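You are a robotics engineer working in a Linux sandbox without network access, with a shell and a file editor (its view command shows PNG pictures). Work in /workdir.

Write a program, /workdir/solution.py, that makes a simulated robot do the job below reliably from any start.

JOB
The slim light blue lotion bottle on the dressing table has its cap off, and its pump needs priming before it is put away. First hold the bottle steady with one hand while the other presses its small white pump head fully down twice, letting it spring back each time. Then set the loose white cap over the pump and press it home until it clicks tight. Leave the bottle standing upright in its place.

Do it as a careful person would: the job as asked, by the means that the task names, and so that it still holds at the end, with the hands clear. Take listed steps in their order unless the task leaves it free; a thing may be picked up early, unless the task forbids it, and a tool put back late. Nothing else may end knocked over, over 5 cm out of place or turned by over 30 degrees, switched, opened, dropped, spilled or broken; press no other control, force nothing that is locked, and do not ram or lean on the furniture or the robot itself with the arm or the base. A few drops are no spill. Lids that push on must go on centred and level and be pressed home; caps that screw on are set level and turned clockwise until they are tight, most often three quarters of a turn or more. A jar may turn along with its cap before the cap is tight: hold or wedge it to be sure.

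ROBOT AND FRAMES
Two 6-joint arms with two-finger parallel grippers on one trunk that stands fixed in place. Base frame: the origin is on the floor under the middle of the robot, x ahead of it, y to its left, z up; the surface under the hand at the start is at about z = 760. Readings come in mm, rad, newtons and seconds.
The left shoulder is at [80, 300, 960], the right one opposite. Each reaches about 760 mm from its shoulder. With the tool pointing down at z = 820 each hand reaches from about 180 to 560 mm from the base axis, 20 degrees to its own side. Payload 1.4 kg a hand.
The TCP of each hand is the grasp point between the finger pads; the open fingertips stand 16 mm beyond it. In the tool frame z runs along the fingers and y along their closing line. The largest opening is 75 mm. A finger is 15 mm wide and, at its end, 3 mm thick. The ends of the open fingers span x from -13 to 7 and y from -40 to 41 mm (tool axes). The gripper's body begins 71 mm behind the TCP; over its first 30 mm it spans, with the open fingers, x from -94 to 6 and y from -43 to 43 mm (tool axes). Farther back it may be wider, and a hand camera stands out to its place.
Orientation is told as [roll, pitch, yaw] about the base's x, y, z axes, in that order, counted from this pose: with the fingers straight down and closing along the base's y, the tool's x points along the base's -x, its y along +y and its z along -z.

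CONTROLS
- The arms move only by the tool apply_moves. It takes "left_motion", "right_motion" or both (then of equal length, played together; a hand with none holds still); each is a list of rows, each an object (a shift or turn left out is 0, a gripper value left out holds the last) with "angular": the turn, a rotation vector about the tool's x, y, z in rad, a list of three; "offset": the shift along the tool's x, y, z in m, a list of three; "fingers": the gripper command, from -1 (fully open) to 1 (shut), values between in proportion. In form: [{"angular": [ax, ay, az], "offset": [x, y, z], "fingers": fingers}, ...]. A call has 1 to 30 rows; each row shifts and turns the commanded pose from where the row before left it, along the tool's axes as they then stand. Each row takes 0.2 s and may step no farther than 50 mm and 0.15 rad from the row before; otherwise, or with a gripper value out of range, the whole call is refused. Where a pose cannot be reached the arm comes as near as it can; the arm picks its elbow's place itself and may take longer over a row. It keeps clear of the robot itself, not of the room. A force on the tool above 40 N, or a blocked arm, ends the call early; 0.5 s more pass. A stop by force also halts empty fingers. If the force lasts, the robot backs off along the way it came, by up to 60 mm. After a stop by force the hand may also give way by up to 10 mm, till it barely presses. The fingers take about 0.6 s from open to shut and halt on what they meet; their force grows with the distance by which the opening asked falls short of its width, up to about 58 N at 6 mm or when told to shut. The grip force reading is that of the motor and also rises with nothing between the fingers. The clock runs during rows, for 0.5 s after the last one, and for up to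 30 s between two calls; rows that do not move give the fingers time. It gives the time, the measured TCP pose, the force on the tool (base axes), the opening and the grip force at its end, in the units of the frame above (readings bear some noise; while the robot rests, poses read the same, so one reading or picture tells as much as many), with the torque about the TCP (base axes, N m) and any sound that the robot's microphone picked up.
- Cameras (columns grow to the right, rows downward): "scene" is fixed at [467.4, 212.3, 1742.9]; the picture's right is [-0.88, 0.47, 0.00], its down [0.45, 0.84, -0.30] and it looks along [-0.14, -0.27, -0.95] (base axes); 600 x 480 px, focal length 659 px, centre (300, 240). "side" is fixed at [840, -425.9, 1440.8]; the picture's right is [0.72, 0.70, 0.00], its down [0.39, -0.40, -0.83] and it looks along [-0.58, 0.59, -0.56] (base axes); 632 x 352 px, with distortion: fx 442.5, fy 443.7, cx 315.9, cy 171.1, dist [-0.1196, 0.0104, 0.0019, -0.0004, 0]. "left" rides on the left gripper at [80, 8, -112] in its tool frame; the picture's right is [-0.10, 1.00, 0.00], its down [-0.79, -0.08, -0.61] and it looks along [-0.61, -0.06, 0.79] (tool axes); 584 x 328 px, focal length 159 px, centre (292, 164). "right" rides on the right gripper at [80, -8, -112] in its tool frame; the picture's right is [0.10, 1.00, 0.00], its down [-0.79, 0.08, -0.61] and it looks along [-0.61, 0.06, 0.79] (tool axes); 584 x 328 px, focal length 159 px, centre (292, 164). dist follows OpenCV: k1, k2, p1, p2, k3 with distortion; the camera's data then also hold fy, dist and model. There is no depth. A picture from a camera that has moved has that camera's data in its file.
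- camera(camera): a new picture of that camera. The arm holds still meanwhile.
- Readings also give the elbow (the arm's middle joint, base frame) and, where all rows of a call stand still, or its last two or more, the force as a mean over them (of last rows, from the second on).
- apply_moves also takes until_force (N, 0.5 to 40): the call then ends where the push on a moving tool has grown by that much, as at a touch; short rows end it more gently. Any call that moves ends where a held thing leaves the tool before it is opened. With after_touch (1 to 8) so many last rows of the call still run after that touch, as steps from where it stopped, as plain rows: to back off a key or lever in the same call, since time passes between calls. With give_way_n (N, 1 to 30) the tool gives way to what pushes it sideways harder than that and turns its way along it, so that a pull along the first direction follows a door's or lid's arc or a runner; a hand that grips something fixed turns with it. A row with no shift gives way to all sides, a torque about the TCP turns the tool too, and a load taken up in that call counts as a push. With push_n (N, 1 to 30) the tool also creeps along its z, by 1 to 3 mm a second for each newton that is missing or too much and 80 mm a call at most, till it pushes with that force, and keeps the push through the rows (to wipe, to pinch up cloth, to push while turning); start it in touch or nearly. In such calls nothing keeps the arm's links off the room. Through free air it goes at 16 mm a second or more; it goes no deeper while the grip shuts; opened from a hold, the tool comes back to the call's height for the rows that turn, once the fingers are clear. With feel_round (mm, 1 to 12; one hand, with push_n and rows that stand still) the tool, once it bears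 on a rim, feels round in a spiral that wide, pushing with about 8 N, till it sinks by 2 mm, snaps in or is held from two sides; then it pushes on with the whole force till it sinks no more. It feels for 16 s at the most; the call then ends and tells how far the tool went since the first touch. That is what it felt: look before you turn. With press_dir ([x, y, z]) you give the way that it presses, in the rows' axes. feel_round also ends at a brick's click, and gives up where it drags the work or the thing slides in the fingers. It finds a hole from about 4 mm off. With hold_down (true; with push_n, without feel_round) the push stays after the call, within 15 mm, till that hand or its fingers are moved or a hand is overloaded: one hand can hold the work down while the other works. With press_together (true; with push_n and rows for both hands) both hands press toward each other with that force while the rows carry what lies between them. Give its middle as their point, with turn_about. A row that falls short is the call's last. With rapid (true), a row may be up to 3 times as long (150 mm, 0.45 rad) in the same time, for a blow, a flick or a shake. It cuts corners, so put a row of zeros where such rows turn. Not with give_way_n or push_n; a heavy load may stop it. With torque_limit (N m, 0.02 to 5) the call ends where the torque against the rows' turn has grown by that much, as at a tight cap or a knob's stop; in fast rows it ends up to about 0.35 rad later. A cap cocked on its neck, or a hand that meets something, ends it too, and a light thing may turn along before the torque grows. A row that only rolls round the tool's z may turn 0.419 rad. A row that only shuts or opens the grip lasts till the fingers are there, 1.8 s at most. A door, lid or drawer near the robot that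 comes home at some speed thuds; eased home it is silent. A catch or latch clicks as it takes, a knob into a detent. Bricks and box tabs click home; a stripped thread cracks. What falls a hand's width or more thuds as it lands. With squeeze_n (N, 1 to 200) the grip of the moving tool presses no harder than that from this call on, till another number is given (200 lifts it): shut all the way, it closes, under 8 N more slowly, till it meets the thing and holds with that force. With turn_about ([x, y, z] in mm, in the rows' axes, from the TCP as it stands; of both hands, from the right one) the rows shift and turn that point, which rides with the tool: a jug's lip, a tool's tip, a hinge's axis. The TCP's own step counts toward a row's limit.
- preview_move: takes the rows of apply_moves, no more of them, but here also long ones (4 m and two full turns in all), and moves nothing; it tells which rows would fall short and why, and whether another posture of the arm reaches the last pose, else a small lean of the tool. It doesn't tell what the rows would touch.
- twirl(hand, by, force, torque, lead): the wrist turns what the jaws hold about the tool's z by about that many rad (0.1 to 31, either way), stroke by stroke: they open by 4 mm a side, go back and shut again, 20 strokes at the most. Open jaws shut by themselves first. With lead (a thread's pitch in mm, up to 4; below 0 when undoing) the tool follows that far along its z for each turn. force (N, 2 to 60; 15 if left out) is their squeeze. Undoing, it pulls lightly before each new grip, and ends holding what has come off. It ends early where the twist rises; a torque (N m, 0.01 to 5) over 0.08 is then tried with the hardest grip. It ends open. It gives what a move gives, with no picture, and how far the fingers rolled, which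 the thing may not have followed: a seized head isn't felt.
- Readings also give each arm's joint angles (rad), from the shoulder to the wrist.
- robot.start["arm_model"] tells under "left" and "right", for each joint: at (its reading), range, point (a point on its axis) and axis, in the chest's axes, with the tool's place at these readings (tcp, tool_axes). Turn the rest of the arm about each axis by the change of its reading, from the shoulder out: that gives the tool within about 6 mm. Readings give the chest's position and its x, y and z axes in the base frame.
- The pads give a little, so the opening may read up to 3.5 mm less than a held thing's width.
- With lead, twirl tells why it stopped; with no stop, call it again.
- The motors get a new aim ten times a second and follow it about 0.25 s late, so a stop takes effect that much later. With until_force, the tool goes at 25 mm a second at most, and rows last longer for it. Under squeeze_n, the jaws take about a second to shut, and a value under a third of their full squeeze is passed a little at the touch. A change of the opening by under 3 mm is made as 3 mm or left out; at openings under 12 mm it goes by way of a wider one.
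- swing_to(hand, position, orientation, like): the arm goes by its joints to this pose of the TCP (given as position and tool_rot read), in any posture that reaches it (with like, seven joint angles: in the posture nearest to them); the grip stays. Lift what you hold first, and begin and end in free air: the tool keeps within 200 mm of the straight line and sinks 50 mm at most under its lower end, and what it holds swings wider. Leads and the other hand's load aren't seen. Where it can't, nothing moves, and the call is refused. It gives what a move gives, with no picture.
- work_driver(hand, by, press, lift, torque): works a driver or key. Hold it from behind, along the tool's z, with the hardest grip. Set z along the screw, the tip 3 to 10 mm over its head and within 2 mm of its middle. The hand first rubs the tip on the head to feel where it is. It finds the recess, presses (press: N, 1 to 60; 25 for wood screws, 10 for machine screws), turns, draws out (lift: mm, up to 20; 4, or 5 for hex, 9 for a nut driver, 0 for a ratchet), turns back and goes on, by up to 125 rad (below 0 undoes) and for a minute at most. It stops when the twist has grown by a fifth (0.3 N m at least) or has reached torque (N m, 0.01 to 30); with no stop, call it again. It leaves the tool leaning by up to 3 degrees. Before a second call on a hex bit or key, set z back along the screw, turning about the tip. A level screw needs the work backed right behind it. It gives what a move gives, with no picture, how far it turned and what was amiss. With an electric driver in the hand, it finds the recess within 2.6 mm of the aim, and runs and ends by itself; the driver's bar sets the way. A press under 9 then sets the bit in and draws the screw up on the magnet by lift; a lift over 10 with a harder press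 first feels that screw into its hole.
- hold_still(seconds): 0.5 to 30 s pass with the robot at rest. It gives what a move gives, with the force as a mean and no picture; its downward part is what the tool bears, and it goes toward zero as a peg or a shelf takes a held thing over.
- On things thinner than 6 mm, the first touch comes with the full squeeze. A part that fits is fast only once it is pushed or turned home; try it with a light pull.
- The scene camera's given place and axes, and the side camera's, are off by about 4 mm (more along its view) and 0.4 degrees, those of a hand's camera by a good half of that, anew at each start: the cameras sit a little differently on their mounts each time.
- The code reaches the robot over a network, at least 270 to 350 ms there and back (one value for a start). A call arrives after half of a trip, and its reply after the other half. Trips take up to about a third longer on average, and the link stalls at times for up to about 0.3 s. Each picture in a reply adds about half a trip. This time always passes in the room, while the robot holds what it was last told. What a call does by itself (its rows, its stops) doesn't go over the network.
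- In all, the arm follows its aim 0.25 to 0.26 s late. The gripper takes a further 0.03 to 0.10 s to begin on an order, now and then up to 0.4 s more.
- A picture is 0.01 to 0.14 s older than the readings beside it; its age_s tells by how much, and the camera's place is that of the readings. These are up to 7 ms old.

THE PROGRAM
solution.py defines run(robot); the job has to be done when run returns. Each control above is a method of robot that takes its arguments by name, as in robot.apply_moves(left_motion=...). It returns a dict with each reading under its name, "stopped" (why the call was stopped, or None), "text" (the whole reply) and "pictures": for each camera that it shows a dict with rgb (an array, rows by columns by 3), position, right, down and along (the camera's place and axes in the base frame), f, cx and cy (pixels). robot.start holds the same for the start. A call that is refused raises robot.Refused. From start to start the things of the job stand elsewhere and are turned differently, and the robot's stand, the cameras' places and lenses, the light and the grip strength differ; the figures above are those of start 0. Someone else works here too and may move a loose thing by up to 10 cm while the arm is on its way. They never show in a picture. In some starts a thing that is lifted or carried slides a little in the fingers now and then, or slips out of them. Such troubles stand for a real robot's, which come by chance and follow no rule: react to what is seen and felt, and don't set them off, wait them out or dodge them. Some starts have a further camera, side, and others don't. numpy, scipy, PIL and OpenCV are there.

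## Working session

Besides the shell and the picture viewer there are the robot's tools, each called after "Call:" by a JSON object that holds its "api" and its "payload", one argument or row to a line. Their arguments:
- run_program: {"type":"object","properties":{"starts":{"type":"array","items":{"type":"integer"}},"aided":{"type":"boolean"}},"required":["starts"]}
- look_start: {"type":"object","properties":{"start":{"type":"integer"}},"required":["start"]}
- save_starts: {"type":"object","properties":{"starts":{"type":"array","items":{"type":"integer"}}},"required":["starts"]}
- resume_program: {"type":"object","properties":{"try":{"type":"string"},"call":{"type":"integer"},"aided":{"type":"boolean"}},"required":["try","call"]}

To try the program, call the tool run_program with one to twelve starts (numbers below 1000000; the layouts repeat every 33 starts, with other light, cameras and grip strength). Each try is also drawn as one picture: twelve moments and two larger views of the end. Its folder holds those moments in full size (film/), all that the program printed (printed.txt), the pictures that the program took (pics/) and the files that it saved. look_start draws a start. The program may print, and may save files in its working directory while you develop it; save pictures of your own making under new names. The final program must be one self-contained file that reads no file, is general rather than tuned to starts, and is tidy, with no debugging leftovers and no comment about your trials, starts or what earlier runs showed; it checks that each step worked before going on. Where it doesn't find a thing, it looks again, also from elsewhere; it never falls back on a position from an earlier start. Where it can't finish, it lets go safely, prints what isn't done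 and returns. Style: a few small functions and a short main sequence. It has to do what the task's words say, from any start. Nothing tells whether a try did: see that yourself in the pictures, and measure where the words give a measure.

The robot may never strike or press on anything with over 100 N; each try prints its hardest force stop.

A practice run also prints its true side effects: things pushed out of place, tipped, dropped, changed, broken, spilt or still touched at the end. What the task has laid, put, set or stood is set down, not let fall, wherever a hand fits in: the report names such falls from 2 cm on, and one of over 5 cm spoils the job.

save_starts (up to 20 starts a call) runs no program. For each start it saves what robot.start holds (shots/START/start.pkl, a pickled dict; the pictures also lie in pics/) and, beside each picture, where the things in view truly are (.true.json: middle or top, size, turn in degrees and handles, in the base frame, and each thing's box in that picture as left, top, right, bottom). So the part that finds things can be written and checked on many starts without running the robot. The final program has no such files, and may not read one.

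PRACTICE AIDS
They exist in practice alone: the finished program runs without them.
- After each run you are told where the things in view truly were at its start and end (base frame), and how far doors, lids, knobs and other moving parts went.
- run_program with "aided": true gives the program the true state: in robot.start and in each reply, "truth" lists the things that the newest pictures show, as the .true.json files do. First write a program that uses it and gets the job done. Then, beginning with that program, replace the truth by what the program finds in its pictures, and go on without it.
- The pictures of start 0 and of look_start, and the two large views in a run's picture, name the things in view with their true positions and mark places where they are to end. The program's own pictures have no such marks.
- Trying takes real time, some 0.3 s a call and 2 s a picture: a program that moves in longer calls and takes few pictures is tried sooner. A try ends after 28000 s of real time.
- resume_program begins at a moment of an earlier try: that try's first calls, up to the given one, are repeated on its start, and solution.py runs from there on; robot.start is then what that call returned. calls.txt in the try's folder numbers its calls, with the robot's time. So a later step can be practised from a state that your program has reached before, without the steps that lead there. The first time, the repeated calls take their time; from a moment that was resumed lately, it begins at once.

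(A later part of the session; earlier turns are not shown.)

```bash
cd /workdir; cat src/c_arm.py src/d_plan.py
```

```text
# ---------------------------------------------------------------- moving

Pose = namedtuple("Pose", "p R")
FINGERS_DOWN = np.diag([-1.0, 1.0, -1.0])
JOINTS = [0, 1, 3, 4, 5, 6]
STIFFNESS = np.array([80, 80, 80, 10, 10, 10]) * 1e3    # N mm per rad
STICKING = np.array([2.5, 10, 5, 3, 2, 3]) * 1e-3       # how far a joint trails its command
GREATEST_LAG = 188                                      # an arm that trails it by much more counts as blocked


def twist(start, end):
    return np.r_[end.p - start.p, rotvec(end.R @ start.R.T)]


def moved(pose, by):
    return Pose(pose.p + by[:3], turn(by[3:]) @ pose.R)


class Arm:
    """One arm: its kinematics, its commanded pose (aim) and its last readings."""

    def __init__(self, robot, side):
        self.robot, self.side, self.sign = robot, side, 1 if side == "left" else -1
        model, chest = robot.start["arm_model"][side], robot.start["chest position"]
        self.zero, self.limits, self.axes, self.points = (
            np.array(model[key], float)[JOINTS] for key in ("at", "range", "axis", "point"))
        self.points += chest
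        self.flange = Pose(np.add(model["tcp"], chest), np.transpose(model["tool_axes"]))
        self.heard_click = False
        self.read(robot.start)
        self.aim, self.sag, self.mishaps = self.pose, np.zeros(6), 0
        self.trail = []         # the poses by which the hand came in
        self.bottle = None      # where this arm finds the bottle; no two arms or cameras quite agree
        self.mount = mount_error(View(robot.start["pictures"][side]), self.pose)
        DBG("mount", side, self.mount)  #D

    def read(self, reply):
        self.reply = reply  #D
        rotation = Rotation.from_euler("xyz", reply[self.side + "_tool_rot"]).as_matrix()
        self.pose = Pose(np.array(reply[self.side + "_position"], float), rotation @ FINGERS_DOWN)
        self.angles = np.array(reply[self.side + "_joint angles"])[JOINTS]
        self.force = np.array(reply[self.side + "_wrist_force"])
        self.width = reply[self.side + "_width"]
        self.heard_click |= "snap" in reply["text"] or "click" in reply["text"]

    def chain(self, angles):
        """The tool's pose and Jacobian at these joint angles."""
        p, R, axes, points = np.zeros(3), np.eye(3), [], []
        for axis, point, angle in zip(self.axes, self.points, angles - self.zero):
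            axes.append(R @ axis)
            points.append(R @ point + p)
            step = turn(axis * angle)
            p, R = p + R @ (point - step @ point), R @ step
        tool = Pose(R @ self.flange.p + p, R @ self.flange.R)
        return tool, np.hstack([np.cross(axes, tool.p - points), axes]).T

    def solve(self, goal):
        """Joint angles for a pose; None if it is out of reach."""
        angles = self.zero
        for _ in range(20):
            tool, jacobian = self.chain(angles)
            step = np.linalg.solve(jacobian, twist(tool, goal))
            if np.abs(step).max() < 1e-4:
                return angles
            angles = np.clip(angles + step / max(1, 2 * np.abs(step).max()), *self.limits.T)
        return None

    def reaches(self, goal, push=0):
        """Whether the arm can take a pose and push down there, with some reach to spare."""
        angles = self.solve(Pose(goal.p + 15 * unit(goal.p - self.points[1]), goal.R))
        if angles is None:
            return False
        jacobian = self.chain(angles)[1]
        give = jacobian[2] / STIFFNESS
        pushing = angles - give * min(push, 1.1 * GREATEST_LAG / np.linalg.norm(jacobian[:3] @ give))
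        return all((np.abs(each - self.limits.mean(1)) < np.ptp(self.limits, axis=1) / 2 - 0.08).all()
                   for each in (angles, pushing))

    def play(self, aim, pace=30, still=0, opening=None, **options):
        """Take the aim straight to a new one, by pace mm a row at most."""
        change = twist(self.aim, aim)
        count = int(max(np.linalg.norm(change[:3]), 250 * np.linalg.norm(change[3:])) // pace) + 1
        rows = []
        for k in range(count):
            axes = moved(self.aim, change * k / count).R
            rows.append({"offset": list(change[:3] @ axes / count / 1000), "angular": list(change[3:] @ axes / count)})
        rows += [{} for _ in range(still)]
        if opening is not None:
            rows[0]["fingers"] = 1 - opening / 37.5
        for first in range(0, len(rows), 30):
            reply = self.robot.apply_moves(**{self.side + "_motion": rows[first:first + 30]}, **options)
            self.read(reply)
            if heard(reply): DBG("   TEXT", heard(reply))  #D
            if reply["stopped"]:
                self.aim = self.pose
                raise Trouble(f"the {self.side} hand was {reply['stopped']}")
        self.aim = aim

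    def go(self, goal, within=np.inf, pace=30, push=np.zeros(3), **options):
        """Move to a pose, leading each joint by its friction and by what it yields under the push."""
        angles = self.solve(goal)
        if angles is None:
            raise Trouble(f"the {self.side} hand cannot reach its place")
        tool, jacobian = self.chain(angles)
        sag, misses = self.sag, []
        for _ in range(4):
            way = np.linalg.solve(jacobian, twist(self.pose, goal))
            lead = self.sag + STICKING * np.clip(way / 0.002, -1, 1) + push @ jacobian[:3] / STIFFNESS
            self.play(moved(goal, twist(tool, self.chain(angles + lead)[0])), pace, **options)
            error = twist(self.pose, goal)
            DBG("go", self.side, goal.p, "err", error[:3], "F", self.force, "w", self.width, "t", self.reply["t"], "|", state(self.reply.get("truth", [])))  #D
            if within < np.inf:
                self.sag = self.sag + 0.4 * np.clip(np.linalg.solve(jacobian, error), -0.01, 0.01)
            misses.append(np.linalg.norm(error[:3]))
            if misses[-1] < within:
                return
        if misses[-1] > 0.7 * misses[0]:    # something is in the way, so the error is no sag
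            self.sag = sag

    def fingers(self, opening, squeeze=20):
        self.play(self.aim, still=5, opening=opening, squeeze_n=squeeze)
        DBG("fingers", self.side, opening, self.width)  #D

    def look(self):
        reply = self.robot.camera(camera=self.side)
        self.reply = {**self.reply, "truth": reply.get("truth", [])}  #D
        view = View(reply["pictures"][self.side], self.pose.R @ self.mount)
        view.truth = reply.get("truth")  #D
        return view


# ---------------------------------------------------------------- choosing postures

# A way leads a point of the tool (tip) to a thing along an azimuth, the hand leaning with the thing
# or not. Its stations tell the hand's outward tilt, the tip's height over the thing's foot, how far
# back the tip is, and how far from the last estimate the thing may appear there.
Way = namedtuple("Way", "arm azimuth tip stations leans", defaults=[True])
Station = namedtuple("Station", "tilt height back doubt")
TCP, FINGER_END = np.zeros(3), np.array([5.5, 0, 15.0])
LOOKOUT = Station(np.radians(42), 190, 90, 40)
HARDEST_PUSH = 38


def holding_way(arm, azimuth):
    tilt = np.radians(78)
    return Way(arm, azimuth, TCP, [LOOKOUT, Station(tilt, 112, 60, 20), Station(tilt, 90, 22, 10), Station(tilt, 86, 5, 5)])


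def pressing_way(arm, azimuth, tilt, top):
    return Way(arm, azimuth, FINGER_END, [LOOKOUT, Station(tilt, top + 27, 35, 20), Station(tilt, top + 18, 0, 12)], False)


def picking_way(arm, azimuth, tilt):
    slope = np.sin(tilt)
    return Way(arm, azimuth, TCP, [Station(max(tilt, 0.6), 180, 140 * slope, 25), Station(tilt, 65, 55 * slope, 12),
                                   Station(tilt, 38, 12 * slope, 8), Station(tilt, 23, 0, 4)])


def capping_way(arm, azimuth, tilt, rim):
    return Way(arm, azimuth, rim, [Station(tilt, 175, 90, 40), Station(tilt, 155, 35, 15), Station(tilt, 141, 0, 5)])


def final_tilt(way):
    return way.stations[-1].tilt


def attitude(azimuth, tilt):
    return turn(azimuth * UP) @ turn([0, -tilt, 0]) @ FINGERS_DOWN


def stance(way, thing, station):
    lean = upright(thing)
    R = (lean if way.leans else np.eye(3)) @ attitude(way.azimuth, station.tilt)
    return Pose(thing.foot + lean @ (station.height * UP - station.back * heading(way.azimuth)) - R @ way.tip, R)


def hand_points():
    """Points on the partly open fingers, the gripper's body and the camera, in the tool's frame."""
    z, across, outward, side = grid(np.linspace(16, -50, 12), np.linspace(0, 1, 12), [0, 0.5, 1], [-1, 1]).T
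    x = 8 + across * (np.interp(z, [-50, -32, 16], [-94, -50, -6]) - 8)
    y = side * (12 + outward * np.interp(z, [-50, 16], [37, 16]))
    return np.vstack([np.c_[x, y, z], grid(np.linspace(-90, 6, 9), span(45, 9), [-71]),
                      grid(np.arange(0, 101, 10), span(18, 18), [-120])])


def clearance(way, thing, shape, other):
    """How near the hand comes, on its way to a thing, to another one."""
    corners = np.array([(pose.p + hand_points() @ pose.R.T) for pose in (stance(way, thing, s) for s in way.stations)])
    points = corners[:-1] + np.linspace(0, 1, 6)[:, None, None, None] * np.diff(corners, axis=0) - other.foot
    return min(np.hypot(np.maximum(np.hypot(points[..., 0], points[..., 1]) - radius, 0),
                        np.maximum(points[..., 2] - top, 0)).min() for radius, _, top in shape.solids)


def passable(way, thing, push=0, slack=0):
    """Whether the arm reaches all stations, and the last one even with a tilt that is less by slack."""
    last = way.stations[-1]
    return (way.arm.reaches(stance(way, thing, last._replace(tilt=last.tilt - slack)), push)
            and all(way.arm.reaches(stance(way, thing, station)) for station in way.stations))


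def swerve(way, thing):
    """By how many degrees a way's azimuth differs from that of the straight arm."""
    x, y, _ = thing.foot - way.arm.points[0]
    return abs(np.degrees(way.azimuth - np.arctan2(y, x)))


def cheapest(options, cost, works, what):
    for option in sorted(options, key=cost):
        if works(option):
            return option
    raise Trouble(f"there is no way to reach {what}")


def plan_pressing(arms, bottle, top, cap):
    """Ways for the holding and the pressing hand, from sides far enough apart."""
    def cost(pair):
        return sum(swerve(way, bottle) ** 2 for way in pair) / 100 + np.degrees(final_tilt(pair[1])) + 15 * pair[1].arm.mishaps

    holding = [holding_way(arm, -arm.sign * np.radians(azimuth)) for arm in arms for azimuth in range(20, 101, 5)]
    holding = [way for way in holding if passable(way, bottle) and (not cap or clearance(way, bottle, CAP, cap) > 20)]
    pairs = [(way, pressing_way(arm, way.azimuth - arm.sign * np.radians(apart), np.radians(tilt), top))
             for way in holding for arm in arms if arm is not way.arm for apart in (120, 135) for tilt in range(26, 67, 2)]
    return cheapest(pairs, cost, lambda pair: passable(pair[1], bottle, HARDEST_PUSH, slack=0.02), "the bottle with both hands")


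def plan_capping(arm, tilt, rim, bottle):
    ways = [capping_way(arm, azimuth, tilt, rim) for azimuth in np.radians(span(100, 10))]
    return cheapest(ways, lambda way: swerve(way, bottle), lambda way: passable(way, bottle), "the pump")


def plan_watching(arm, azimuth, bottle):
    """A way to look up into the cap's mouth, about square to the way of the hand that brings it."""
    ways = [holding_way(arm, azimuth - arm.sign * np.radians(apart)) for apart in range(60, 121, 10)]
    return cheapest([way._replace(stations=way.stations[:2]) for way in ways], lambda way: abs(np.cos(way.azimuth - azimuth)),
                    lambda way: passable(way, bottle), "a view of the pump")


def suits_capping(arm, tilt, bottle):
    """Whether a hand that has taken the cap with this tilt can bring it over the pump and see it there."""
    x, y, _ = bottle.foot - arm.points[0]
    return tilt > 0.4 and passable(capping_way(arm, np.arctan2(y, x), tilt, np.array([13, 0, 19])), bottle, slack=0.12)


def plan_picking(arms, bottle, cap):
    """A way to the cap that keeps clear of the bottle, if possible one that suits the capping."""
    def cost(way):
        room = clearance(way, cap, BOTTLE, bottle)
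        return (abs(np.degrees(final_tilt(way)) - 40) + 0.2 * swerve(way, cap) + 4 * max(25 - room, 0)
                + 100 * (not suits[way.arm, final_tilt(way)]) + 15 * way.arm.mishaps)

    def works(way):
        return (clearance(way, cap, BOTTLE, bottle) > 4 and passable(way, cap, slack=0.08)
                and way.arm.reaches(stance(way, bottle, LOOKOUT)))

    suits = {(arm, tilt): suits_capping(arm, tilt, bottle) for arm in arms for tilt in np.radians(range(-2, 51, 4))}
    ways = [picking_way(arm, azimuth, tilt) for arm, tilt in suits for azimuth in np.radians(span(130, 10))]
    return cheapest(ways, cost, works, "the cap")


def plan_clearing(way, bottle, cap):
    """A place near the cap, not toward the table's edge, that leaves the hand the most room beside the bottle."""
    spots = [cap._replace(foot=cap.foot + 55 * np.cross(cap.axis, np.cross(heading(azimuth), cap.axis)))
             for azimuth in np.radians(span(90, 30))]
    return cheapest(spots, lambda spot: -clearance(way, spot, BOTTLE, bottle),
                    lambda spot: way.arm.reaches(stance(way, spot, way.stations[-2])), "a free place for the cap")
```

```bash
cd /workdir; cat src/e_job.py
```

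```text
# ---------------------------------------------------------------- finding things

class Job:
    """What is known and what is done so far."""

    def __init__(self, robot):
        self.robot = robot
        self.arms = [Arm(robot, side) for side in ("left", "right")]
        self.worker, self.helper = self.arms    # one presses, picks or caps; the other holds or watches
        self.bottle = self.cap = None           # where they were last seen from afar
        self.grip = self.taken = None           # the cap in the worker's tool frame, and how it was picked up
        self.strokes, self.offers, self.cap_set = 0, 0, False

    def choose(self, worker):
        self.worker, self.helper = sorted(self.arms, key=lambda arm: arm is not worker)

    def cap_tight(self):
        return self.cap_set and self.worker.heard_click


def retrace(arm):
    while arm.trail:
        arm.go(arm.trail.pop(), pace=20)


def withdraw(arm):
    """Go back the way the hand came, then out of the scene camera's way."""
    retrace(arm)
    if arm.pose.p[2] < TABLE_Z + 170:
        arm.go(Pose(np.r_[arm.pose.p[:2], TABLE_Z + 185], arm.pose.R))
    rest = Pose(np.array([370, 350 * arm.sign, TABLE_Z + 210]), attitude(-0.3 * arm.sign, 0.6))
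    if np.linalg.norm(rest.p - arm.pose.p) > 20:
        arm.go(rest)
        if np.linalg.norm(rest.p - arm.pose.p) > 8:
            arm.aim, arm.sag = arm.pose, np.zeros(6)


def let_go(job):
    """Lift the working hand off, open the one that may hold the bottle, and take both away."""
    withdraw(job.worker)
    if job.helper.width < 70:
        job.helper.fingers(75)
    withdraw(job.helper)


def overviews(job):
    """Pictures of the table: the scene camera's, then, as long as more are asked for, the hands'."""
    reply = job.robot.camera(camera="scene")
    KEEP(scene=reply["pictures"]["scene"], truth=reply.get("truth"))  #D
    DBG("truth", state(reply.get("truth", [])))  #D
    yield View(reply["pictures"]["scene"])
    for arm in job.arms:
        arm.go(Pose(np.array([400, 130 * arm.sign, TABLE_Z + 230]), attitude(-0.5 * arm.sign, 0.7)))
        view = arm.look()
        withdraw(arm)
        yield view


def spot_bottle(view, last):
    found = [Fit(foot, UP, score + 0.2 * bool(last and np.linalg.norm(foot - last.foot) < 20))
             for score, foot in scan(view, BOTTLE, blue_contrast, 3)]
    DBG("survey bottle", [(round(float(f.support), 2), f.foot) for f in found[:2]])  #D
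    bottle = max(found, key=lambda fit: fit.support)
    return bottle if bottle.support > 0.38 else None


def spot_cap(view, bottle):
    covered = view.project(bottle.foot + np.arange(0, 140, 10)[:, None] * UP)
    for score, foot in scan(view, CAP, edge_contrast, 1.5):
        apart = np.linalg.norm(covered - view.project(foot + 20 * UP), axis=1).min()
        if score > 0.55 and apart / view.f * np.linalg.norm(foot - view.eye) > 20:
            DBG("survey cap", round(score, 2), foot)  #D
            return Fit(foot, UP, score)
    return None


def survey(job, need_cap):
    """Find the bottle, and with it the cap if that stands on the table."""
    for view in overviews(job):
        bottle = spot_bottle(view, job.bottle)
        cap = bottle and spot_cap(view, bottle)
        if bottle and (cap or not need_cap):
            job.bottle, job.cap = bottle, cap
            return
    raise Trouble("the bottle or its cap is not to be seen")


def sight(view, shape, guess, doubt, ranging=True):
    lean_doubt = 0.015 + doubt / 900 if shape is BOTTLE else 0.002
    thing = find(view, shape, guess, doubt, lean_doubt, ranging)
    if thing is None:
        raise Trouble(f"the {'bottle' if shape is BOTTLE else 'cap'} is not where it was")
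    return thing


def approach(way, shape, thing, stations):
    """Go from station to station, looking at the thing from each. Returns where the arm finds it."""
    for station in stations:
        for _ in range(2 if station.doubt < 6 else 1):
            goal = stance(way, thing, station)
            if np.linalg.norm(goal.p - way.arm.pose.p) > 1.5:
                way.arm.go(goal, within=station.doubt / 4, pace=min(station.doubt + 5, 30))
                thing = sight(way.arm.look(), shape, thing, station.doubt)
        way.arm.trail.append(goal)
    return thing


def see_bottle(arm, ranging=False):
    view = arm.look()
    arm.bottle = sight(view, BOTTLE, arm.bottle, 8, ranging)
    return view


def cross_check(job, view, thing, finder, doubt):
    """Have the helper find a thing that the worker brings to the bottle, and so mend the worker's depth and height.

    Returns the thing's axis as the helper sees it; None if it doesn't.
    """
    side = see_bottle(job.helper)
    bottle, transfer = job.worker.bottle, upright(job.helper.bottle) @ upright(job.worker.bottle).T
    guess = Fit(job.helper.bottle.foot + transfer @ (thing.foot - bottle.foot), transfer @ thing.axis, 1)
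    found = finder(side, guess, doubt)
    if found is None:
        return None
    error, ray = (found.foot - guess.foot) @ transfer, (found.foot - side.eye) @ transfer
    across = np.cross(thing.foot - view.eye, bottle.axis)
    error -= ray * (error @ across) / (ray @ across)
    DBG("CROSS", error, round(found.support, 2))  #D
    job.worker.bottle = bottle._replace(foot=bottle.foot - error)
    return found.axis @ transfer


# ---------------------------------------------------------------- holding and pressing

def over(way, height):
    return stance(way, way.arm.bottle, way.stations[-1]._replace(height=height))


def aim_fingertip(job, way, top):
    """Centre the pressing fingertip over the bottle's top by the cameras of both hands."""
    arm = job.worker
    for _ in range(5):
        arm.go(over(way, top + 14), within=1.5, pace=10)
        view, tip = see_bottle(arm), arm.pose.p + arm.pose.R @ way.tip
        cross_check(job, view, arm.bottle._replace(foot=tip), find_fingertip, 9)
        DBG("AIM", (tip - arm.bottle.foot) @ upright(arm.bottle))  #D
        if np.linalg.norm(np.cross(tip - arm.bottle.foot, arm.bottle.axis)) < 4:
            return
    raise Trouble("the fingertip does not settle over the bottle")


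def shift_at(height, before, after):
    """How far a point on a thing's axis has moved."""
    return after.foot - before.foot + height * (after.axis - before.axis)


def follow_bottle(job):
    """Look at the held bottle, and tell the worker how its top has shifted."""
    before, view = job.helper.bottle, see_bottle(job.helper, ranging=True)
    shift = shift_at(HEAD_TOP, before, job.helper.bottle)
    DBG("SHIFT", shift)  #D
    job.worker.bottle = job.worker.bottle._replace(foot=job.worker.bottle.foot + shift * [1, 1, 0])
    return view


def pump_is_bare(arm):
    """Whether the dark gap under the pump head shows."""
    view = see_bottle(arm)
    edges = wall_edges(view, arm.bottle, np.arange(COLLAR_TOP - 2, HEAD_TOP - 5, 0.25))
    DBG("BARE", np.abs(edges).max().round(2))  #D
    return np.abs(edges).max() > 0.085


def take_hold(job, top):
    """Bring one hand's fingertip over the bottle's top and grip the bottle with the other."""
    holding, pressing = plan_pressing(job.arms, job.bottle, top, job.cap)
    job.choose(pressing.arm)
    DBG("PLAN hold", job.helper.side, np.degrees(np.array([holding.azimuth, pressing.azimuth, pressing.stations[-1].tilt])))  #D
    job.helper.fingers(75)
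    job.worker.fingers(0)
    job.helper.bottle = approach(holding, BOTTLE, job.bottle, holding.stations[:2])
    if job.cap_set and pump_is_bare(job.helper):
        job.cap_set = job.cap is None
        raise Trouble("the cap is not on the bottle")
    job.worker.bottle = approach(pressing, BOTTLE, job.bottle, pressing.stations)
    aim_fingertip(job, pressing, top)
    job.helper.bottle = approach(holding, BOTTLE, job.helper.bottle, holding.stations[2:])
    job.helper.fingers(0, squeeze=30)
    if not 28 < job.helper.width < 37:
        raise Trouble("the bottle is not in the hand")
    return pressing


def push_down(way, height, enough):
    """Press on the bottle's top with the fingertip, harder and harder till it is enough."""
    arm, touch, push = way.arm, over(way, height), 14
    arm.go(over(way, height + 9), within=1.5, pace=8)
    arm.go(touch, pace=5)
    for _ in range(6):
        arm.go(touch, pace=10, push=-push * UP, still=2)
        lag = np.linalg.norm(arm.aim.p - arm.pose.p)
        DBG("PUSH", round(push), round(lag), arm.force, state(arm.reply.get("truth", [])))  #D
        more = min(33 - arm.force[2], push * (GREATEST_LAG / lag - 1), 12)
        if enough() or more < 1:
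            return
        push += more


def prime(job):
    """Hold the bottle and work the pump, watching its head with the holding hand's camera."""
    survey(job, need_cap=True)
    way = take_hold(job, HEAD_TOP)
    heights = np.arange(HEAD_TOP - 7, HEAD_TOP + 2, 0.25)

    def edges():
        return wall_edges(follow_bottle(job), job.helper.bottle, heights)

    at_rest = edges()
    while job.strokes < 2:
        push_down(way, HEAD_TOP - STROKE / 2, lambda: way.arm.force[2] > 27)
        pressed, force = edges(), way.arm.force[2]
        way.arm.go(over(way, HEAD_TOP + 10), within=2, pace=15)
        released, edge = edges(), np.abs(pressed).argmax()
        change = abs(pressed[edge] - at_rest[edge])
        DBG("STROKE", heights[edge], round(at_rest[edge], 2), round(pressed[edge], 2), round(released[edge], 2), force)  #D
        if force < 15 or change < 0.04 or heights[edge] > HEAD_TOP - STROKE / 2:
            raise Trouble("the pump head did not go down")
        if abs(released[edge] - pressed[edge]) < 0.3 * change:
            raise Trouble("the pump head did not spring back")
        job.strokes += 1


def press_cap(job):
    """Hold the bottle and press the cap home."""
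    survey(job, need_cap=False)
    top = CAP_LOOSE + CAP_HEIGHT
    way = take_hold(job, top)
    follow_bottle(job)
    job.worker.heard_click = False
    push_down(way, top - 1, job.cap_tight)
    way.arm.go(over(way, top + 10), pace=15)
    if not job.cap_tight():
        raise Trouble("the cap did not click")


# ---------------------------------------------------------------- handling the cap

# The cap fits the collar more closely than the arm can be placed, so it is offered tipped. Each step tells
# the rim's height, the tip and how far the rim is to nudge the collar on, to be sure that they touch.
TIP, OFFSET = np.radians(18), 3.5
SEATING = [(COLLAR_TOP + 1, TIP, 2.5), (COLLAR_TOP - 1, 0.65 * TIP, 2.5), (COLLAR_TOP - 4, 0.45 * TIP, 2),
           (CAP_LOOSE + 1.5, 0.15 * TIP, 1), (CAP_LOOSE, 0, 0)]


def grips_cap(arm):
    return 20 < arm.width < 28


def cap_in_hand(job, view, ranging=False):
    """Find the cap between the fingers anew, as it may have slid."""
    arm = job.worker
    if not grips_cap(arm):
        raise Trouble("the cap is not in the hand")
    guess = Fit(arm.pose.p + arm.pose.R @ job.grip.foot, arm.pose.R @ job.grip.axis, 1)
    cap = find(view, CAP, guess, 6, 0.02, ranging) or guess
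    job.grip = Fit((cap.foot - arm.pose.p) @ arm.pose.R, cap.axis @ arm.pose.R, cap.support)
    DBG("GRIP", job.grip.foot, np.degrees(grip_tilt(job.grip)).round(1), round(cap.support, 2))  #D
    return cap


def grip_tilt(grip):
    return np.arctan2(-grip.axis[0], -grip.axis[2])


def cap_stance(way, thing, grip, height, back=0, tip=0):
    """The pose that puts the cap's rim at a height over a thing's foot, its near side tipped down."""
    return stance(way._replace(tip=grip.foot), thing, Station(grip_tilt(grip) + tip, height, back, 0))


def release_cap(job):
    job.worker.fingers(50)
    job.grip = None


def put_down(job, way, spot):
    """Stand the cap on the table."""
    way.arm.go(cap_stance(way, spot, job.grip, 10), within=2, pace=15)
    way.arm.go(cap_stance(way, spot, job.grip, -2), pace=4, push=-UP)
    release_cap(job)
    way.arm.trail = [stance(way, spot, station) for station in way.stations[:2]]


def put_back(job):
    """Stand the cap where it was taken from."""
    way, spot = job.taken
    for station in way.stations[:2]:
        way.arm.go(stance(way, spot, station), pace=20)
    put_down(job, way, spot)


def pick_cap(job):
    """Take the cap up; where it stands too close to the bottle for a good grip, only move it aside."""
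    survey(job, need_cap=True)
    way = plan_picking(job.arms, job.bottle, job.cap)
    job.choose(way.arm)
    arm = way.arm
    DBG("PLAN pick", arm.side, np.degrees(np.array([way.azimuth, way.stations[-1].tilt])), round(clearance(way, job.cap, BOTTLE, job.bottle)))  #D
    arm.fingers(46)
    arm.go(stance(way, job.bottle, LOOKOUT))
    bottle = sight(arm.look(), BOTTLE, job.bottle, LOOKOUT.doubt)
    guess = bottle._replace(foot=bottle.foot + upright(bottle) @ (job.cap.foot - job.bottle.foot))
    cap = approach(way, CAP, guess, way.stations)
    arm.fingers(0)
    job.grip, job.taken = Fit((cap.foot - arm.pose.p) @ arm.pose.R, cap.axis @ arm.pose.R, 1), (way, cap)
    job.offers = 0
    cap_in_hand(job, arm.look(), ranging=True)
    if suits_capping(arm, final_tilt(way), job.bottle):
        retrace(arm)
    else:
        arm.go(cap_stance(way, cap, job.grip, 12), pace=10)
        put_down(job, way, plan_clearing(way, bottle, cap))


def rim_place(job, way, cap):
    """Where the cap's rim is from the bottle's foot: ahead along the way, to its left, and up."""
    return (cap.foot - job.worker.bottle.foot) @ upright(job.worker.bottle) @ turn(way.azimuth * UP)


def line_up(job, way, height, back, tip, within):
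    """Bring the cap's rim to a place by the bottle's top, as the cameras of both hands see it."""
    arm, whole_mouth_shows = job.worker, height > HEAD_TOP
    for _ in range(4):
        arm.go(cap_stance(way, arm.bottle, job.grip, height, back, tip), within=within, pace=6)
        view = see_bottle(arm)
        cap = cap_in_hand(job, view)
        axis = cross_check(job, view, cap, find_mouth, 12 if whole_mouth_shows else 5)
        skew = 0
        if whole_mouth_shows and axis is not None:
            job.grip, skew = job.grip._replace(axis=axis @ arm.pose.R), np.linalg.norm(axis - cap.axis)
        miss = rim_place(job, way, cap) - [-back, 0, height]
        DBG("ALIGN V", rim_place(job, way, cap), round(np.degrees(skew)), rel(arm, way))  #D
        if np.linalg.norm(miss * [0.6, 1, 1]) < within and skew < 0.1:
            return


def cap_sits(job, way):
    """Whether the worker sees the cap's rim down at its seat, and the helper sees none at the collar's top."""
    view, side = see_bottle(job.worker), see_bottle(job.helper)
    rim = wall_edges(side, job.helper.bottle, COLLAR_TOP + span(3.5, 0.25), 12, 0.6 * job.helper.sign)
    place, bottle = rim_place(job, way, cap_in_hand(job, view)), job.worker.bottle
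    ray = (bottle.foot + BOTTLE.middle * bottle.axis - view.eye) @ upright(bottle) @ turn(way.azimuth * UP)
    _, left, height = place - ray * place[0] / ray[0]    # with the bottle as far off as the cap
    DBG("SEAT %.1f %.1f (%.0f,%.0f) e%.0f" % (left, height, place[0], place[2], 100 * np.abs(rim).max()), rel(job.worker, way))  #D
    return abs(place[0]) < 6 and abs(left) < 2.5 and -6 < height - CAP_LOOSE < 4 and np.abs(rim).max() < 0.12


def seat_cap(job, way, standing):
    """Catch the collar with the tipped cap's near rim, then level and lower the cap."""
    arm, ahead = job.worker, 0
    line_up(job, way, HEAD_TOP + 10, 0, 0, 4)
    level = arm.bottle
    line_up(job, way, HEAD_TOP + 10, OFFSET, TIP, 3)
    line_up(job, way, COLLAR_TOP + 7, OFFSET, TIP, 2.5)
    line_up(job, way, COLLAR_TOP + 1.5, OFFSET, TIP, 1.5)
    line_up(job, way, COLLAR_TOP + 1.3, 1, TIP, 1.2)
    tipped, untouched = arm.bottle, job.helper.bottle
    drift = shift_at(COLLAR_TOP, tipped, level)    # the arm's error changes as the hand turns
    DBG("DRIFT", drift @ turn(way.azimuth * UP))  #D
    for height, tip, nudge in SEATING:
        arm.bottle = tipped._replace(foot=tipped.foot + drift * (1 - tip / TIP))
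        push = 0.5 * (height < COLLAR_TOP - 2)
        arm.go(cap_stance(way, arm.bottle, job.grip, height, -ahead - nudge, tip), pace=3, push=-push * UP)
        see_bottle(job.helper)
        lean = COLLAR_TOP * (job.helper.bottle.axis - standing) @ heading(way.azimuth)
        ahead += np.clip(nudge - lean, -5, 3)    # a bottle that slides instead of leaning is followed
        DBG("HOOK %.1f" % lean, rel(job.helper, way))  #D
    arm.bottle = arm.bottle._replace(foot=arm.bottle.foot + job.helper.bottle.foot - untouched.foot)


def set_cap(job):
    """Put the cap over the pump and the collar, and let go of it once it is seen to sit there."""
    arm, helper = job.worker, job.helper
    job.offers += 1
    way = plan_capping(arm, grip_tilt(job.grip), job.grip.foot, job.bottle)
    watching = plan_watching(helper, way.azimuth, job.bottle)
    DBG("PLAN cap", np.degrees(np.array([way.azimuth, way.stations[-1].tilt, watching.azimuth])))  #D
    arm.bottle = approach(way, BOTTLE, job.bottle, way.stations[:2])
    helper.fingers(75)
    helper.bottle = approach(watching, BOTTLE, job.bottle, watching.stations)
    arm.trail.append(cap_stance(way, arm.bottle, job.grip, HEAD_TOP + 20))
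    standing = helper.bottle.axis
    for _ in range(4):
        seat_cap(job, way, standing)
        if cap_sits(job, way):
            release_cap(job)
            DBG("RELEASED", rel(arm, way))  #D
            job.cap_set = True
            return
        arm.go(Pose(arm.pose.p + 20 * arm.bottle.axis, arm.pose.R), pace=4)
    raise Trouble("the cap does not go over the collar")


# ---------------------------------------------------------------- the main sequence

def next_step(job):
    if not grips_cap(job.worker):
        job.grip = None
    if job.strokes < 2:
        prime(job)
    elif job.cap_set:
        press_cap(job)
    elif job.grip and job.offers >= 2:
        put_back(job)
    elif job.grip:
        survey(job, need_cap=False)
        set_cap(job)
    else:
        pick_cap(job)
        if job.grip:
            set_cap(job)


def attempt(step, job):
    """Do a step and tell whether it worked."""
    try:
        step(job)
        return True
    except (Trouble, job.robot.Refused) as trouble:
        print("Trouble:", trouble)
        DBG("TROUBLE", trouble)  #D
        job.worker.mishaps += 1
        return False


def clear_hands(job):
    return any(attempt(let_go, job) for _ in range(4))


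def report(job):
    standing = attempt(lambda job: survey(job, need_cap=False), job)
    left = [what for what, done in (("priming the pump twice", job.strokes >= 2), ("setting the cap on", job.cap_set),
                                    ("pressing the cap home", job.cap_tight()), ("leaving the bottle upright", standing))
            if not done]
    print("Not done: " + ", ".join(left) if left else "The pump is primed and the cap is on tight.")


def run(robot):
    job = Job(robot)
    clear_hands(job)
    for _ in range(12):
        attempt(next_step, job)
        clear_hands(job)
        if job.cap_tight():
            break
    if job.grip and grips_cap(job.worker):
        attempt(put_back, job)
        clear_hands(job)
    report(job)
    DBG("END", job.strokes, job.cap_tight(), state(robot.camera(camera="scene").get("truth", [])))  #D
```

```bash
cd /workdir; cat dev/show.py dev/t38.py dev/sum.py; cat lg.sh mk.sh; cat dev/dbg.py; ls runs | tail -30
```

```text
# usage: show.py rundir [indices] : draws the kept fits
import sys,pickle
exec(open('/workdir/src/a_head.py').read()+open('/workdir/src/b_vision.py').read())
def records(d):
    out=[]
    with open(d+'/keep.pkl','rb') as f:
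        while True:
            try: out.append(pickle.load(f))
            except EOFError: return out
def tile(pic,items,label='',size=300,Z=None):
    v=View(pic);P=[v.project(outline(v,sh,f[0],f[1])[0]) for sh,f in items];A=np.vstack(P)
    A=A[v.shows(A)] if v.shows(A).any() else A
    c=(A.min(0)+A.max(0))/2;half=max((A.max(0)-A.min(0)).max()*0.62,25);z=size/2/half
    sg=-1 if pic['rgb'].shape[0]<340 else 1
    M=np.array([[sg*z,0,size/2-sg*z*c[0]],[0,sg*z,size/2-sg*z*c[1]]])
    im=cv2.warpAffine(np.ascontiguousarray(pic['rgb'][...,::-1]),M,(size,size),flags=cv2.INTER_CUBIC)
    for p in np.vstack(P): cv2.circle(im,tuple(np.round(M@np.r_[p,1]).astype(int)),0,(0,0,255),-1)
    cv2.putText(im,label,(3,13),0,0.45,(0,255,255),1);return im
def sheet(ims,out,cols=5):
    ims=ims+[ims[0]*0]*(-len(ims)%cols);cv2.imwrite(out,np.vstack([np.hstack(ims[i:i+cols]) for i in range(0,len(ims),cols)]))
if __name__=='__main__':
    R=[r for r in records(sys.argv[1]) if 'fit' in r];idx=list(map(int,sys.argv[2:])) or range(len(R))
    sheet([tile(R[i]['picture'],[(BOTTLE if R[i]['shape']=='bottle' else CAP,R[i]['fit'])],f"{i} {R[i]['fit'][2]:.2f}") for i in idx],'/tmp/m.png')
import sys
exec(open('/workdir/dev/show.py').read().split("if __name__")[0])
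ims=[]
for spec in sys.argv[1:]:
  d,idx=spec.split(':')
  R=[r for r in records('runs/'+d) if r.get('shape')=='bottle']
  for i in map(int,idx.split(',')):
    r=R[i];v=View(r['picture']);foot,axis,sup=r['fit']
    c=v.project(foot+62*axis);z=3.2;W,H=220,480
    M=np.array([[-z,0,W/2+z*c[0]],[0,-z,H/2+z*c[1]]],float)
    im=cv2.warpAffine(np.ascontiguousarray(r['picture']['rgb'][...,::-1]),M,(W,H),flags=cv2.INTER_CUBIC)
    for p in v.project(outline(v,BOTTLE,foot,axis)[0])[::2]: cv2.circle(im,tuple(map(int,np.round(M@np.r_[p,1]))),1,(0,0,255),-1)
    cv2.putText(im,f"{d[-3:]} {i} {sup:.2f}",(3,13),0,0.45,(0,255,255),1);ims.append(im)
sheet(ims,'/tmp/m.png',6)
# compact summary of logs: sum.py runprefix
import sys,glob,re,numpy as np
for d in sorted(glob.glob('/workdir/runs/'+sys.argv[1]+'*')):
    o=[];last=None;al=0;hook=[];skew=None;tip=''
    try: L=open(d+'/log.txt').read().split('\n')
    except FileNotFoundError: print(d,'no log'); continue
    for l in L:
        l=re.sub(r' +',' ',l).replace('[ ','[').replace(' ]',']')
        m=re.search(r'B \[(\d+), (-?\d+), (-?\d+)\]',l)
        if m:
            p=np.array(list(map(int,m.groups())))
            if last is None: last=p0=p
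            if np.linalg.norm(p-last)>8: o.append(f"MOVED{(p-last).tolist()}".replace(' ',''));last=p
        if l.startswith('PLAN'): o.append('|| '+re.sub(r'\.\d?','',l[5:]))
        elif l.startswith('TIP'): x,y,s=map(float,re.sub(r'[\[\]]','',l[4:]).split());tip=f"({x:.0f},{y:.0f})" if s>0.3 else '?'
        elif l.startswith('AIM'): o.append(f"aim{tip}{np.linalg.norm(list(map(float,l[5:-1].split()))[:2]):.0f}")
        elif l.startswith('PUSH'):
            f=re.match(r'PUSH \d+ \d+ \[\S+ \S+ (\S+)\]',l).group(1);n=re.search(r'now (\S+)',l);F=f"{float(f):.0f}N"+(f"/{abs(float(n.group(1))):.1f}" if n and float(n.group(1)) else '')
            if o[-1].endswith('/4.0') and F.endswith('/4.0'): o[-1]=o[-1][:-4]+'-'+F
            else: o.append(F)
        elif l.startswith('STROKE'): o.append('S'+l.split()[1]+';')
        elif l.startswith('ALIGN'):
            al+=1;A=l
            if skew is None: skew=re.search(r'\] (\d+)',l).group(1)
        elif l.startswith('DRIFT'): o.append('dr'+','.join(f'{float(v):.0f}' for v in l[7:-1].split()))
        elif l.startswith('BARE'): o.append('bare'+l[5:])
        elif l.startswith('HOOK'): hook.append(f"{float(l.split()[1]):.0f}")
        elif l.startswith('SEAT'): o.append(f"al{al} sk{skew} h{','.join(hook)} {re.sub(r' (Ct|Fz).*','',l[5:])};");al=0;hook=[];skew=None
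        elif l.startswith('TROUBLE'): o.append('!!'+l[8:]+'!!')
        elif 'TEXT' in l: o.append(l.strip()[14:60].strip("']"))
        elif l.startswith('END'): o.append('|| '+' '.join(l.split()[:3])+(f" d{np.linalg.norm(p-p0):.0f} "+re.sub(r'.*C \[\d+, -?\d+, ','z',l) if m else ''))
    print(d.split('_start')[-1]+':',*o)
#!/bin/bash
# usage: lg.sh run [grep pattern]
cd /workdir; grep -E "${2:-.}" runs/$1/log.txt | sed 's/  */ /g; s/\[ /[/g; s/ \]/]/g' | cut -c1-200
#!/bin/bash
# usage: mk.sh files... (after head, vision, arm)
cd /workdir; cat src/a_head.py dev/dbg.py src/b_vision.py src/c_arm.py "$@" > solution.py; python3 -c "import ast;ast.parse(open('solution.py').read())"
import pickle
np.set_printoptions(precision=1, suppress=True, linewidth=250)
def DBG(*a):
    with open('log.txt', 'a') as f: print(*a, file=f)
def KEEP(**k):
    with open('keep.pkl', 'ab') as f: pickle.dump(k, f)
def tr(r, n): return [t for t in r['truth'] if t['name'] == n][0]
def state(truth):
    d = {t['name']: t for t in truth}; o = []
    for n, k in (('face lotion bottle', 'B'), ('face lotion bottle pump', 'P'), ('face lotion bottle cap', 'C')):
        if n in d: o.append(f"{k} {[round(x) for x in d[n]['centre']]} " + (f"now {d[n]['now']}" if 'now' in d[n] else f"tilt {d[n].get('tilt')}"))
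    return ' | '.join(o)
def heard(reply):
    return [l for l in reply['text'].split('\n') if not l.startswith(('left', 'right', 'chest', 't:', 'stops so far'))]
def rel(arm, way):
    d = {t['name']: t for t in arm.reply.get('truth', [])}
    if not all(k in d for k in ('face lotion bottle pump', 'face lotion bottle cap')): return f"Fz {arm.force[2]:.0f}"
    P, C = d['face lotion bottle pump'], d['face lotion bottle cap']
    ax = -np.array(P['axis']); r = np.array(C['centre']) - P['centre']; lat = r - (r @ ax) * ax
    f, l = heading(way.azimuth), heading(way.azimuth + np.pi / 2)
    return f"T {lat @ f:.0f},{lat @ l:.0f},{r @ ax + 126.5 - 15:.1f} Bt {np.degrees(ax @ f):.1f},{np.degrees(ax @ l):.1f} Ct {C['tilt']} Fz {arm.force[2]:.0f}" + (f" now {P['now']}" if P['now'] else "")
031_start105
031_start110
031_start115
031_start118
031_start120
031_start122
032_start100
032_start101
032_start102
032_start104
032_start106
032_start115
033_start101
033_start102
033_start107
033_start108
033_start109
033_start111
034_start101
034_start102
034_start107
034_start111
034_start112
034_start114
035_start107
035_start116
035_start117
035_start119
035_start121
035_start123
```

```bash
cd /workdir; ./lg.sh 035_start107 'SEAT|TROUBLE|PLAN|HOOK|END|DRIFT' | cut -c1-200 | head -70
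```

```text
PLAN hold left [-70. 50. 32.]
PLAN pick right [40. 42.] 28
PLAN cap [30. 42.2 -60.]
DRIFT [2.3 -4.3 -9.5]
HOOK 0.5 T -5,1,115.5 Bt 0.0,0.0 Ct 19 Fz 4
HOOK -2.1 T -3,-1,114.5 Bt 0.0,0.0 Ct 14 Fz 4
HOOK -4.0 T -2,0,111.5 Bt 0.0,0.0 Ct 10 Fz 4
HOOK -2.5 T -0,-1,109.5 Bt 0.0,0.0 Ct 6 Fz 4
HOOK -2.0 T -0,-1,109.5 Bt 0.0,0.0 Ct 3 Fz 4
SEAT 1.1 108.8 (-8,114) e13 T -0,-1,109.5 Bt 0.0,0.0 Ct 3 Fz -0
DRIFT [-11.1 0.7 -9.8]
HOOK -1.4 T -4,0,115.5 Bt 0.0,0.0 Ct 19 Fz 4
HOOK -1.8 T -5,-1,114.5 Bt 0.0,0.0 Ct 14 Fz 4
HOOK -1.7 T -2,0,110.5 Bt 0.0,0.0 Ct 10 Fz 4
HOOK -1.5 T -0,-1,109.5 Bt 0.0,0.0 Ct 5 Fz 4
HOOK -1.6 T 0,0,109.5 Bt 0.0,0.0 Ct 3 Fz 4
SEAT -0.3 112.8 (6,109) e1 T 0,0,109.5 Bt 0.0,0.0 Ct 3 Fz 0
DRIFT [4.8 1.9 -4.3]
HOOK -1.4 T -3,-1,119.5 Bt 0.0,0.0 Ct 19 Fz 4
HOOK -1.4 T 4,-1,118.5 Bt 0.0,0.0 Ct 13 Fz 4
HOOK -1.4 T 6,0,118.5 Bt 0.0,0.0 Ct 10 Fz 4
HOOK -1.1 T 8,-1,117.5 Bt 0.0,0.0 Ct 5 Fz 4
HOOK -1.1 T 8,-1,116.5 Bt 0.0,0.0 Ct 2 Fz 4
SEAT -1.3 123.3 (7,118) e14 T 8,-1,116.5 Bt 0.0,0.0 Ct 2 Fz 1
DRIFT [2.2 0.8 -5.4]
HOOK -0.9 T -7,0,116.5 Bt 0.0,0.0 Ct 24 Fz 4
HOOK -1.2 T -5,-1,114.5 Bt 0.0,0.0 Ct 18 Fz 4
HOOK -0.9 T -4,-0,112.5 Bt 0.0,0.0 Ct 14 Fz 4
HOOK -1.3 T -1,-0,110.5 Bt 0.0,0.0 Ct 9 Fz 4
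HOOK -0.9 T -1,-0,109.5 Bt 0.0,0.0 Ct 6 Fz 4
SEAT -0.2 111.6 (3,110) e14 T -1,-0,109.5 Bt 0.0,0.0 Ct 6 Fz 0
TROUBLE the cap does not go over the collar
PLAN cap [30. 48.8 -60.]
DRIFT [4.2 -2.5 -3.7]
HOOK 0.4 T -6,-0,114.5 Bt 0.0,0.0 Ct 22 Fz 3
HOOK 0.5 T -4,0,116.5 Bt 0.0,0.0 Ct 16 Fz 3
HOOK 0.3 T -2,0,111.5 Bt 0.0,0.0 Ct 12 Fz 3
HOOK 0.2 T -1,-0,109.5 Bt 0.0,0.0 Ct 6 Fz 3
HOOK 0.3 T 0,0,109.5 Bt 0.0,0.0 Ct 4 Fz 3
SEAT 0.4 112.0 (-0,112) e1 T 0,0,109.5 Bt 0.0,0.0 Ct 4 Fz -0
DRIFT [4.2 -1. -1.5]
HOOK 0.3 T -6,-1,117.5 Bt 0.0,0.0 Ct 23 Fz 3
HOOK 0.0 T -4,0,117.5 Bt 0.0,0.0 Ct 17 Fz 3
HOOK 0.3 T -4,-0,111.5 Bt 0.0,0.0 Ct 13 Fz 3
HOOK 0.5 T -1,-0,110.5 Bt 0.0,0.0 Ct 8 Fz 3
HOOK 0.2 T -1,-0,109.5 Bt 0.0,0.0 Ct 5 Fz 3
SEAT 0.2 108.0 (-1,108) e1 T -1,-0,109.5 Bt 0.0,0.0 Ct 5 Fz -0
PLAN hold right [70. -50. 40.]
END 2 True B [581, 31, 818] tilt 0 | P [581, 31, 886] now -0.0
```

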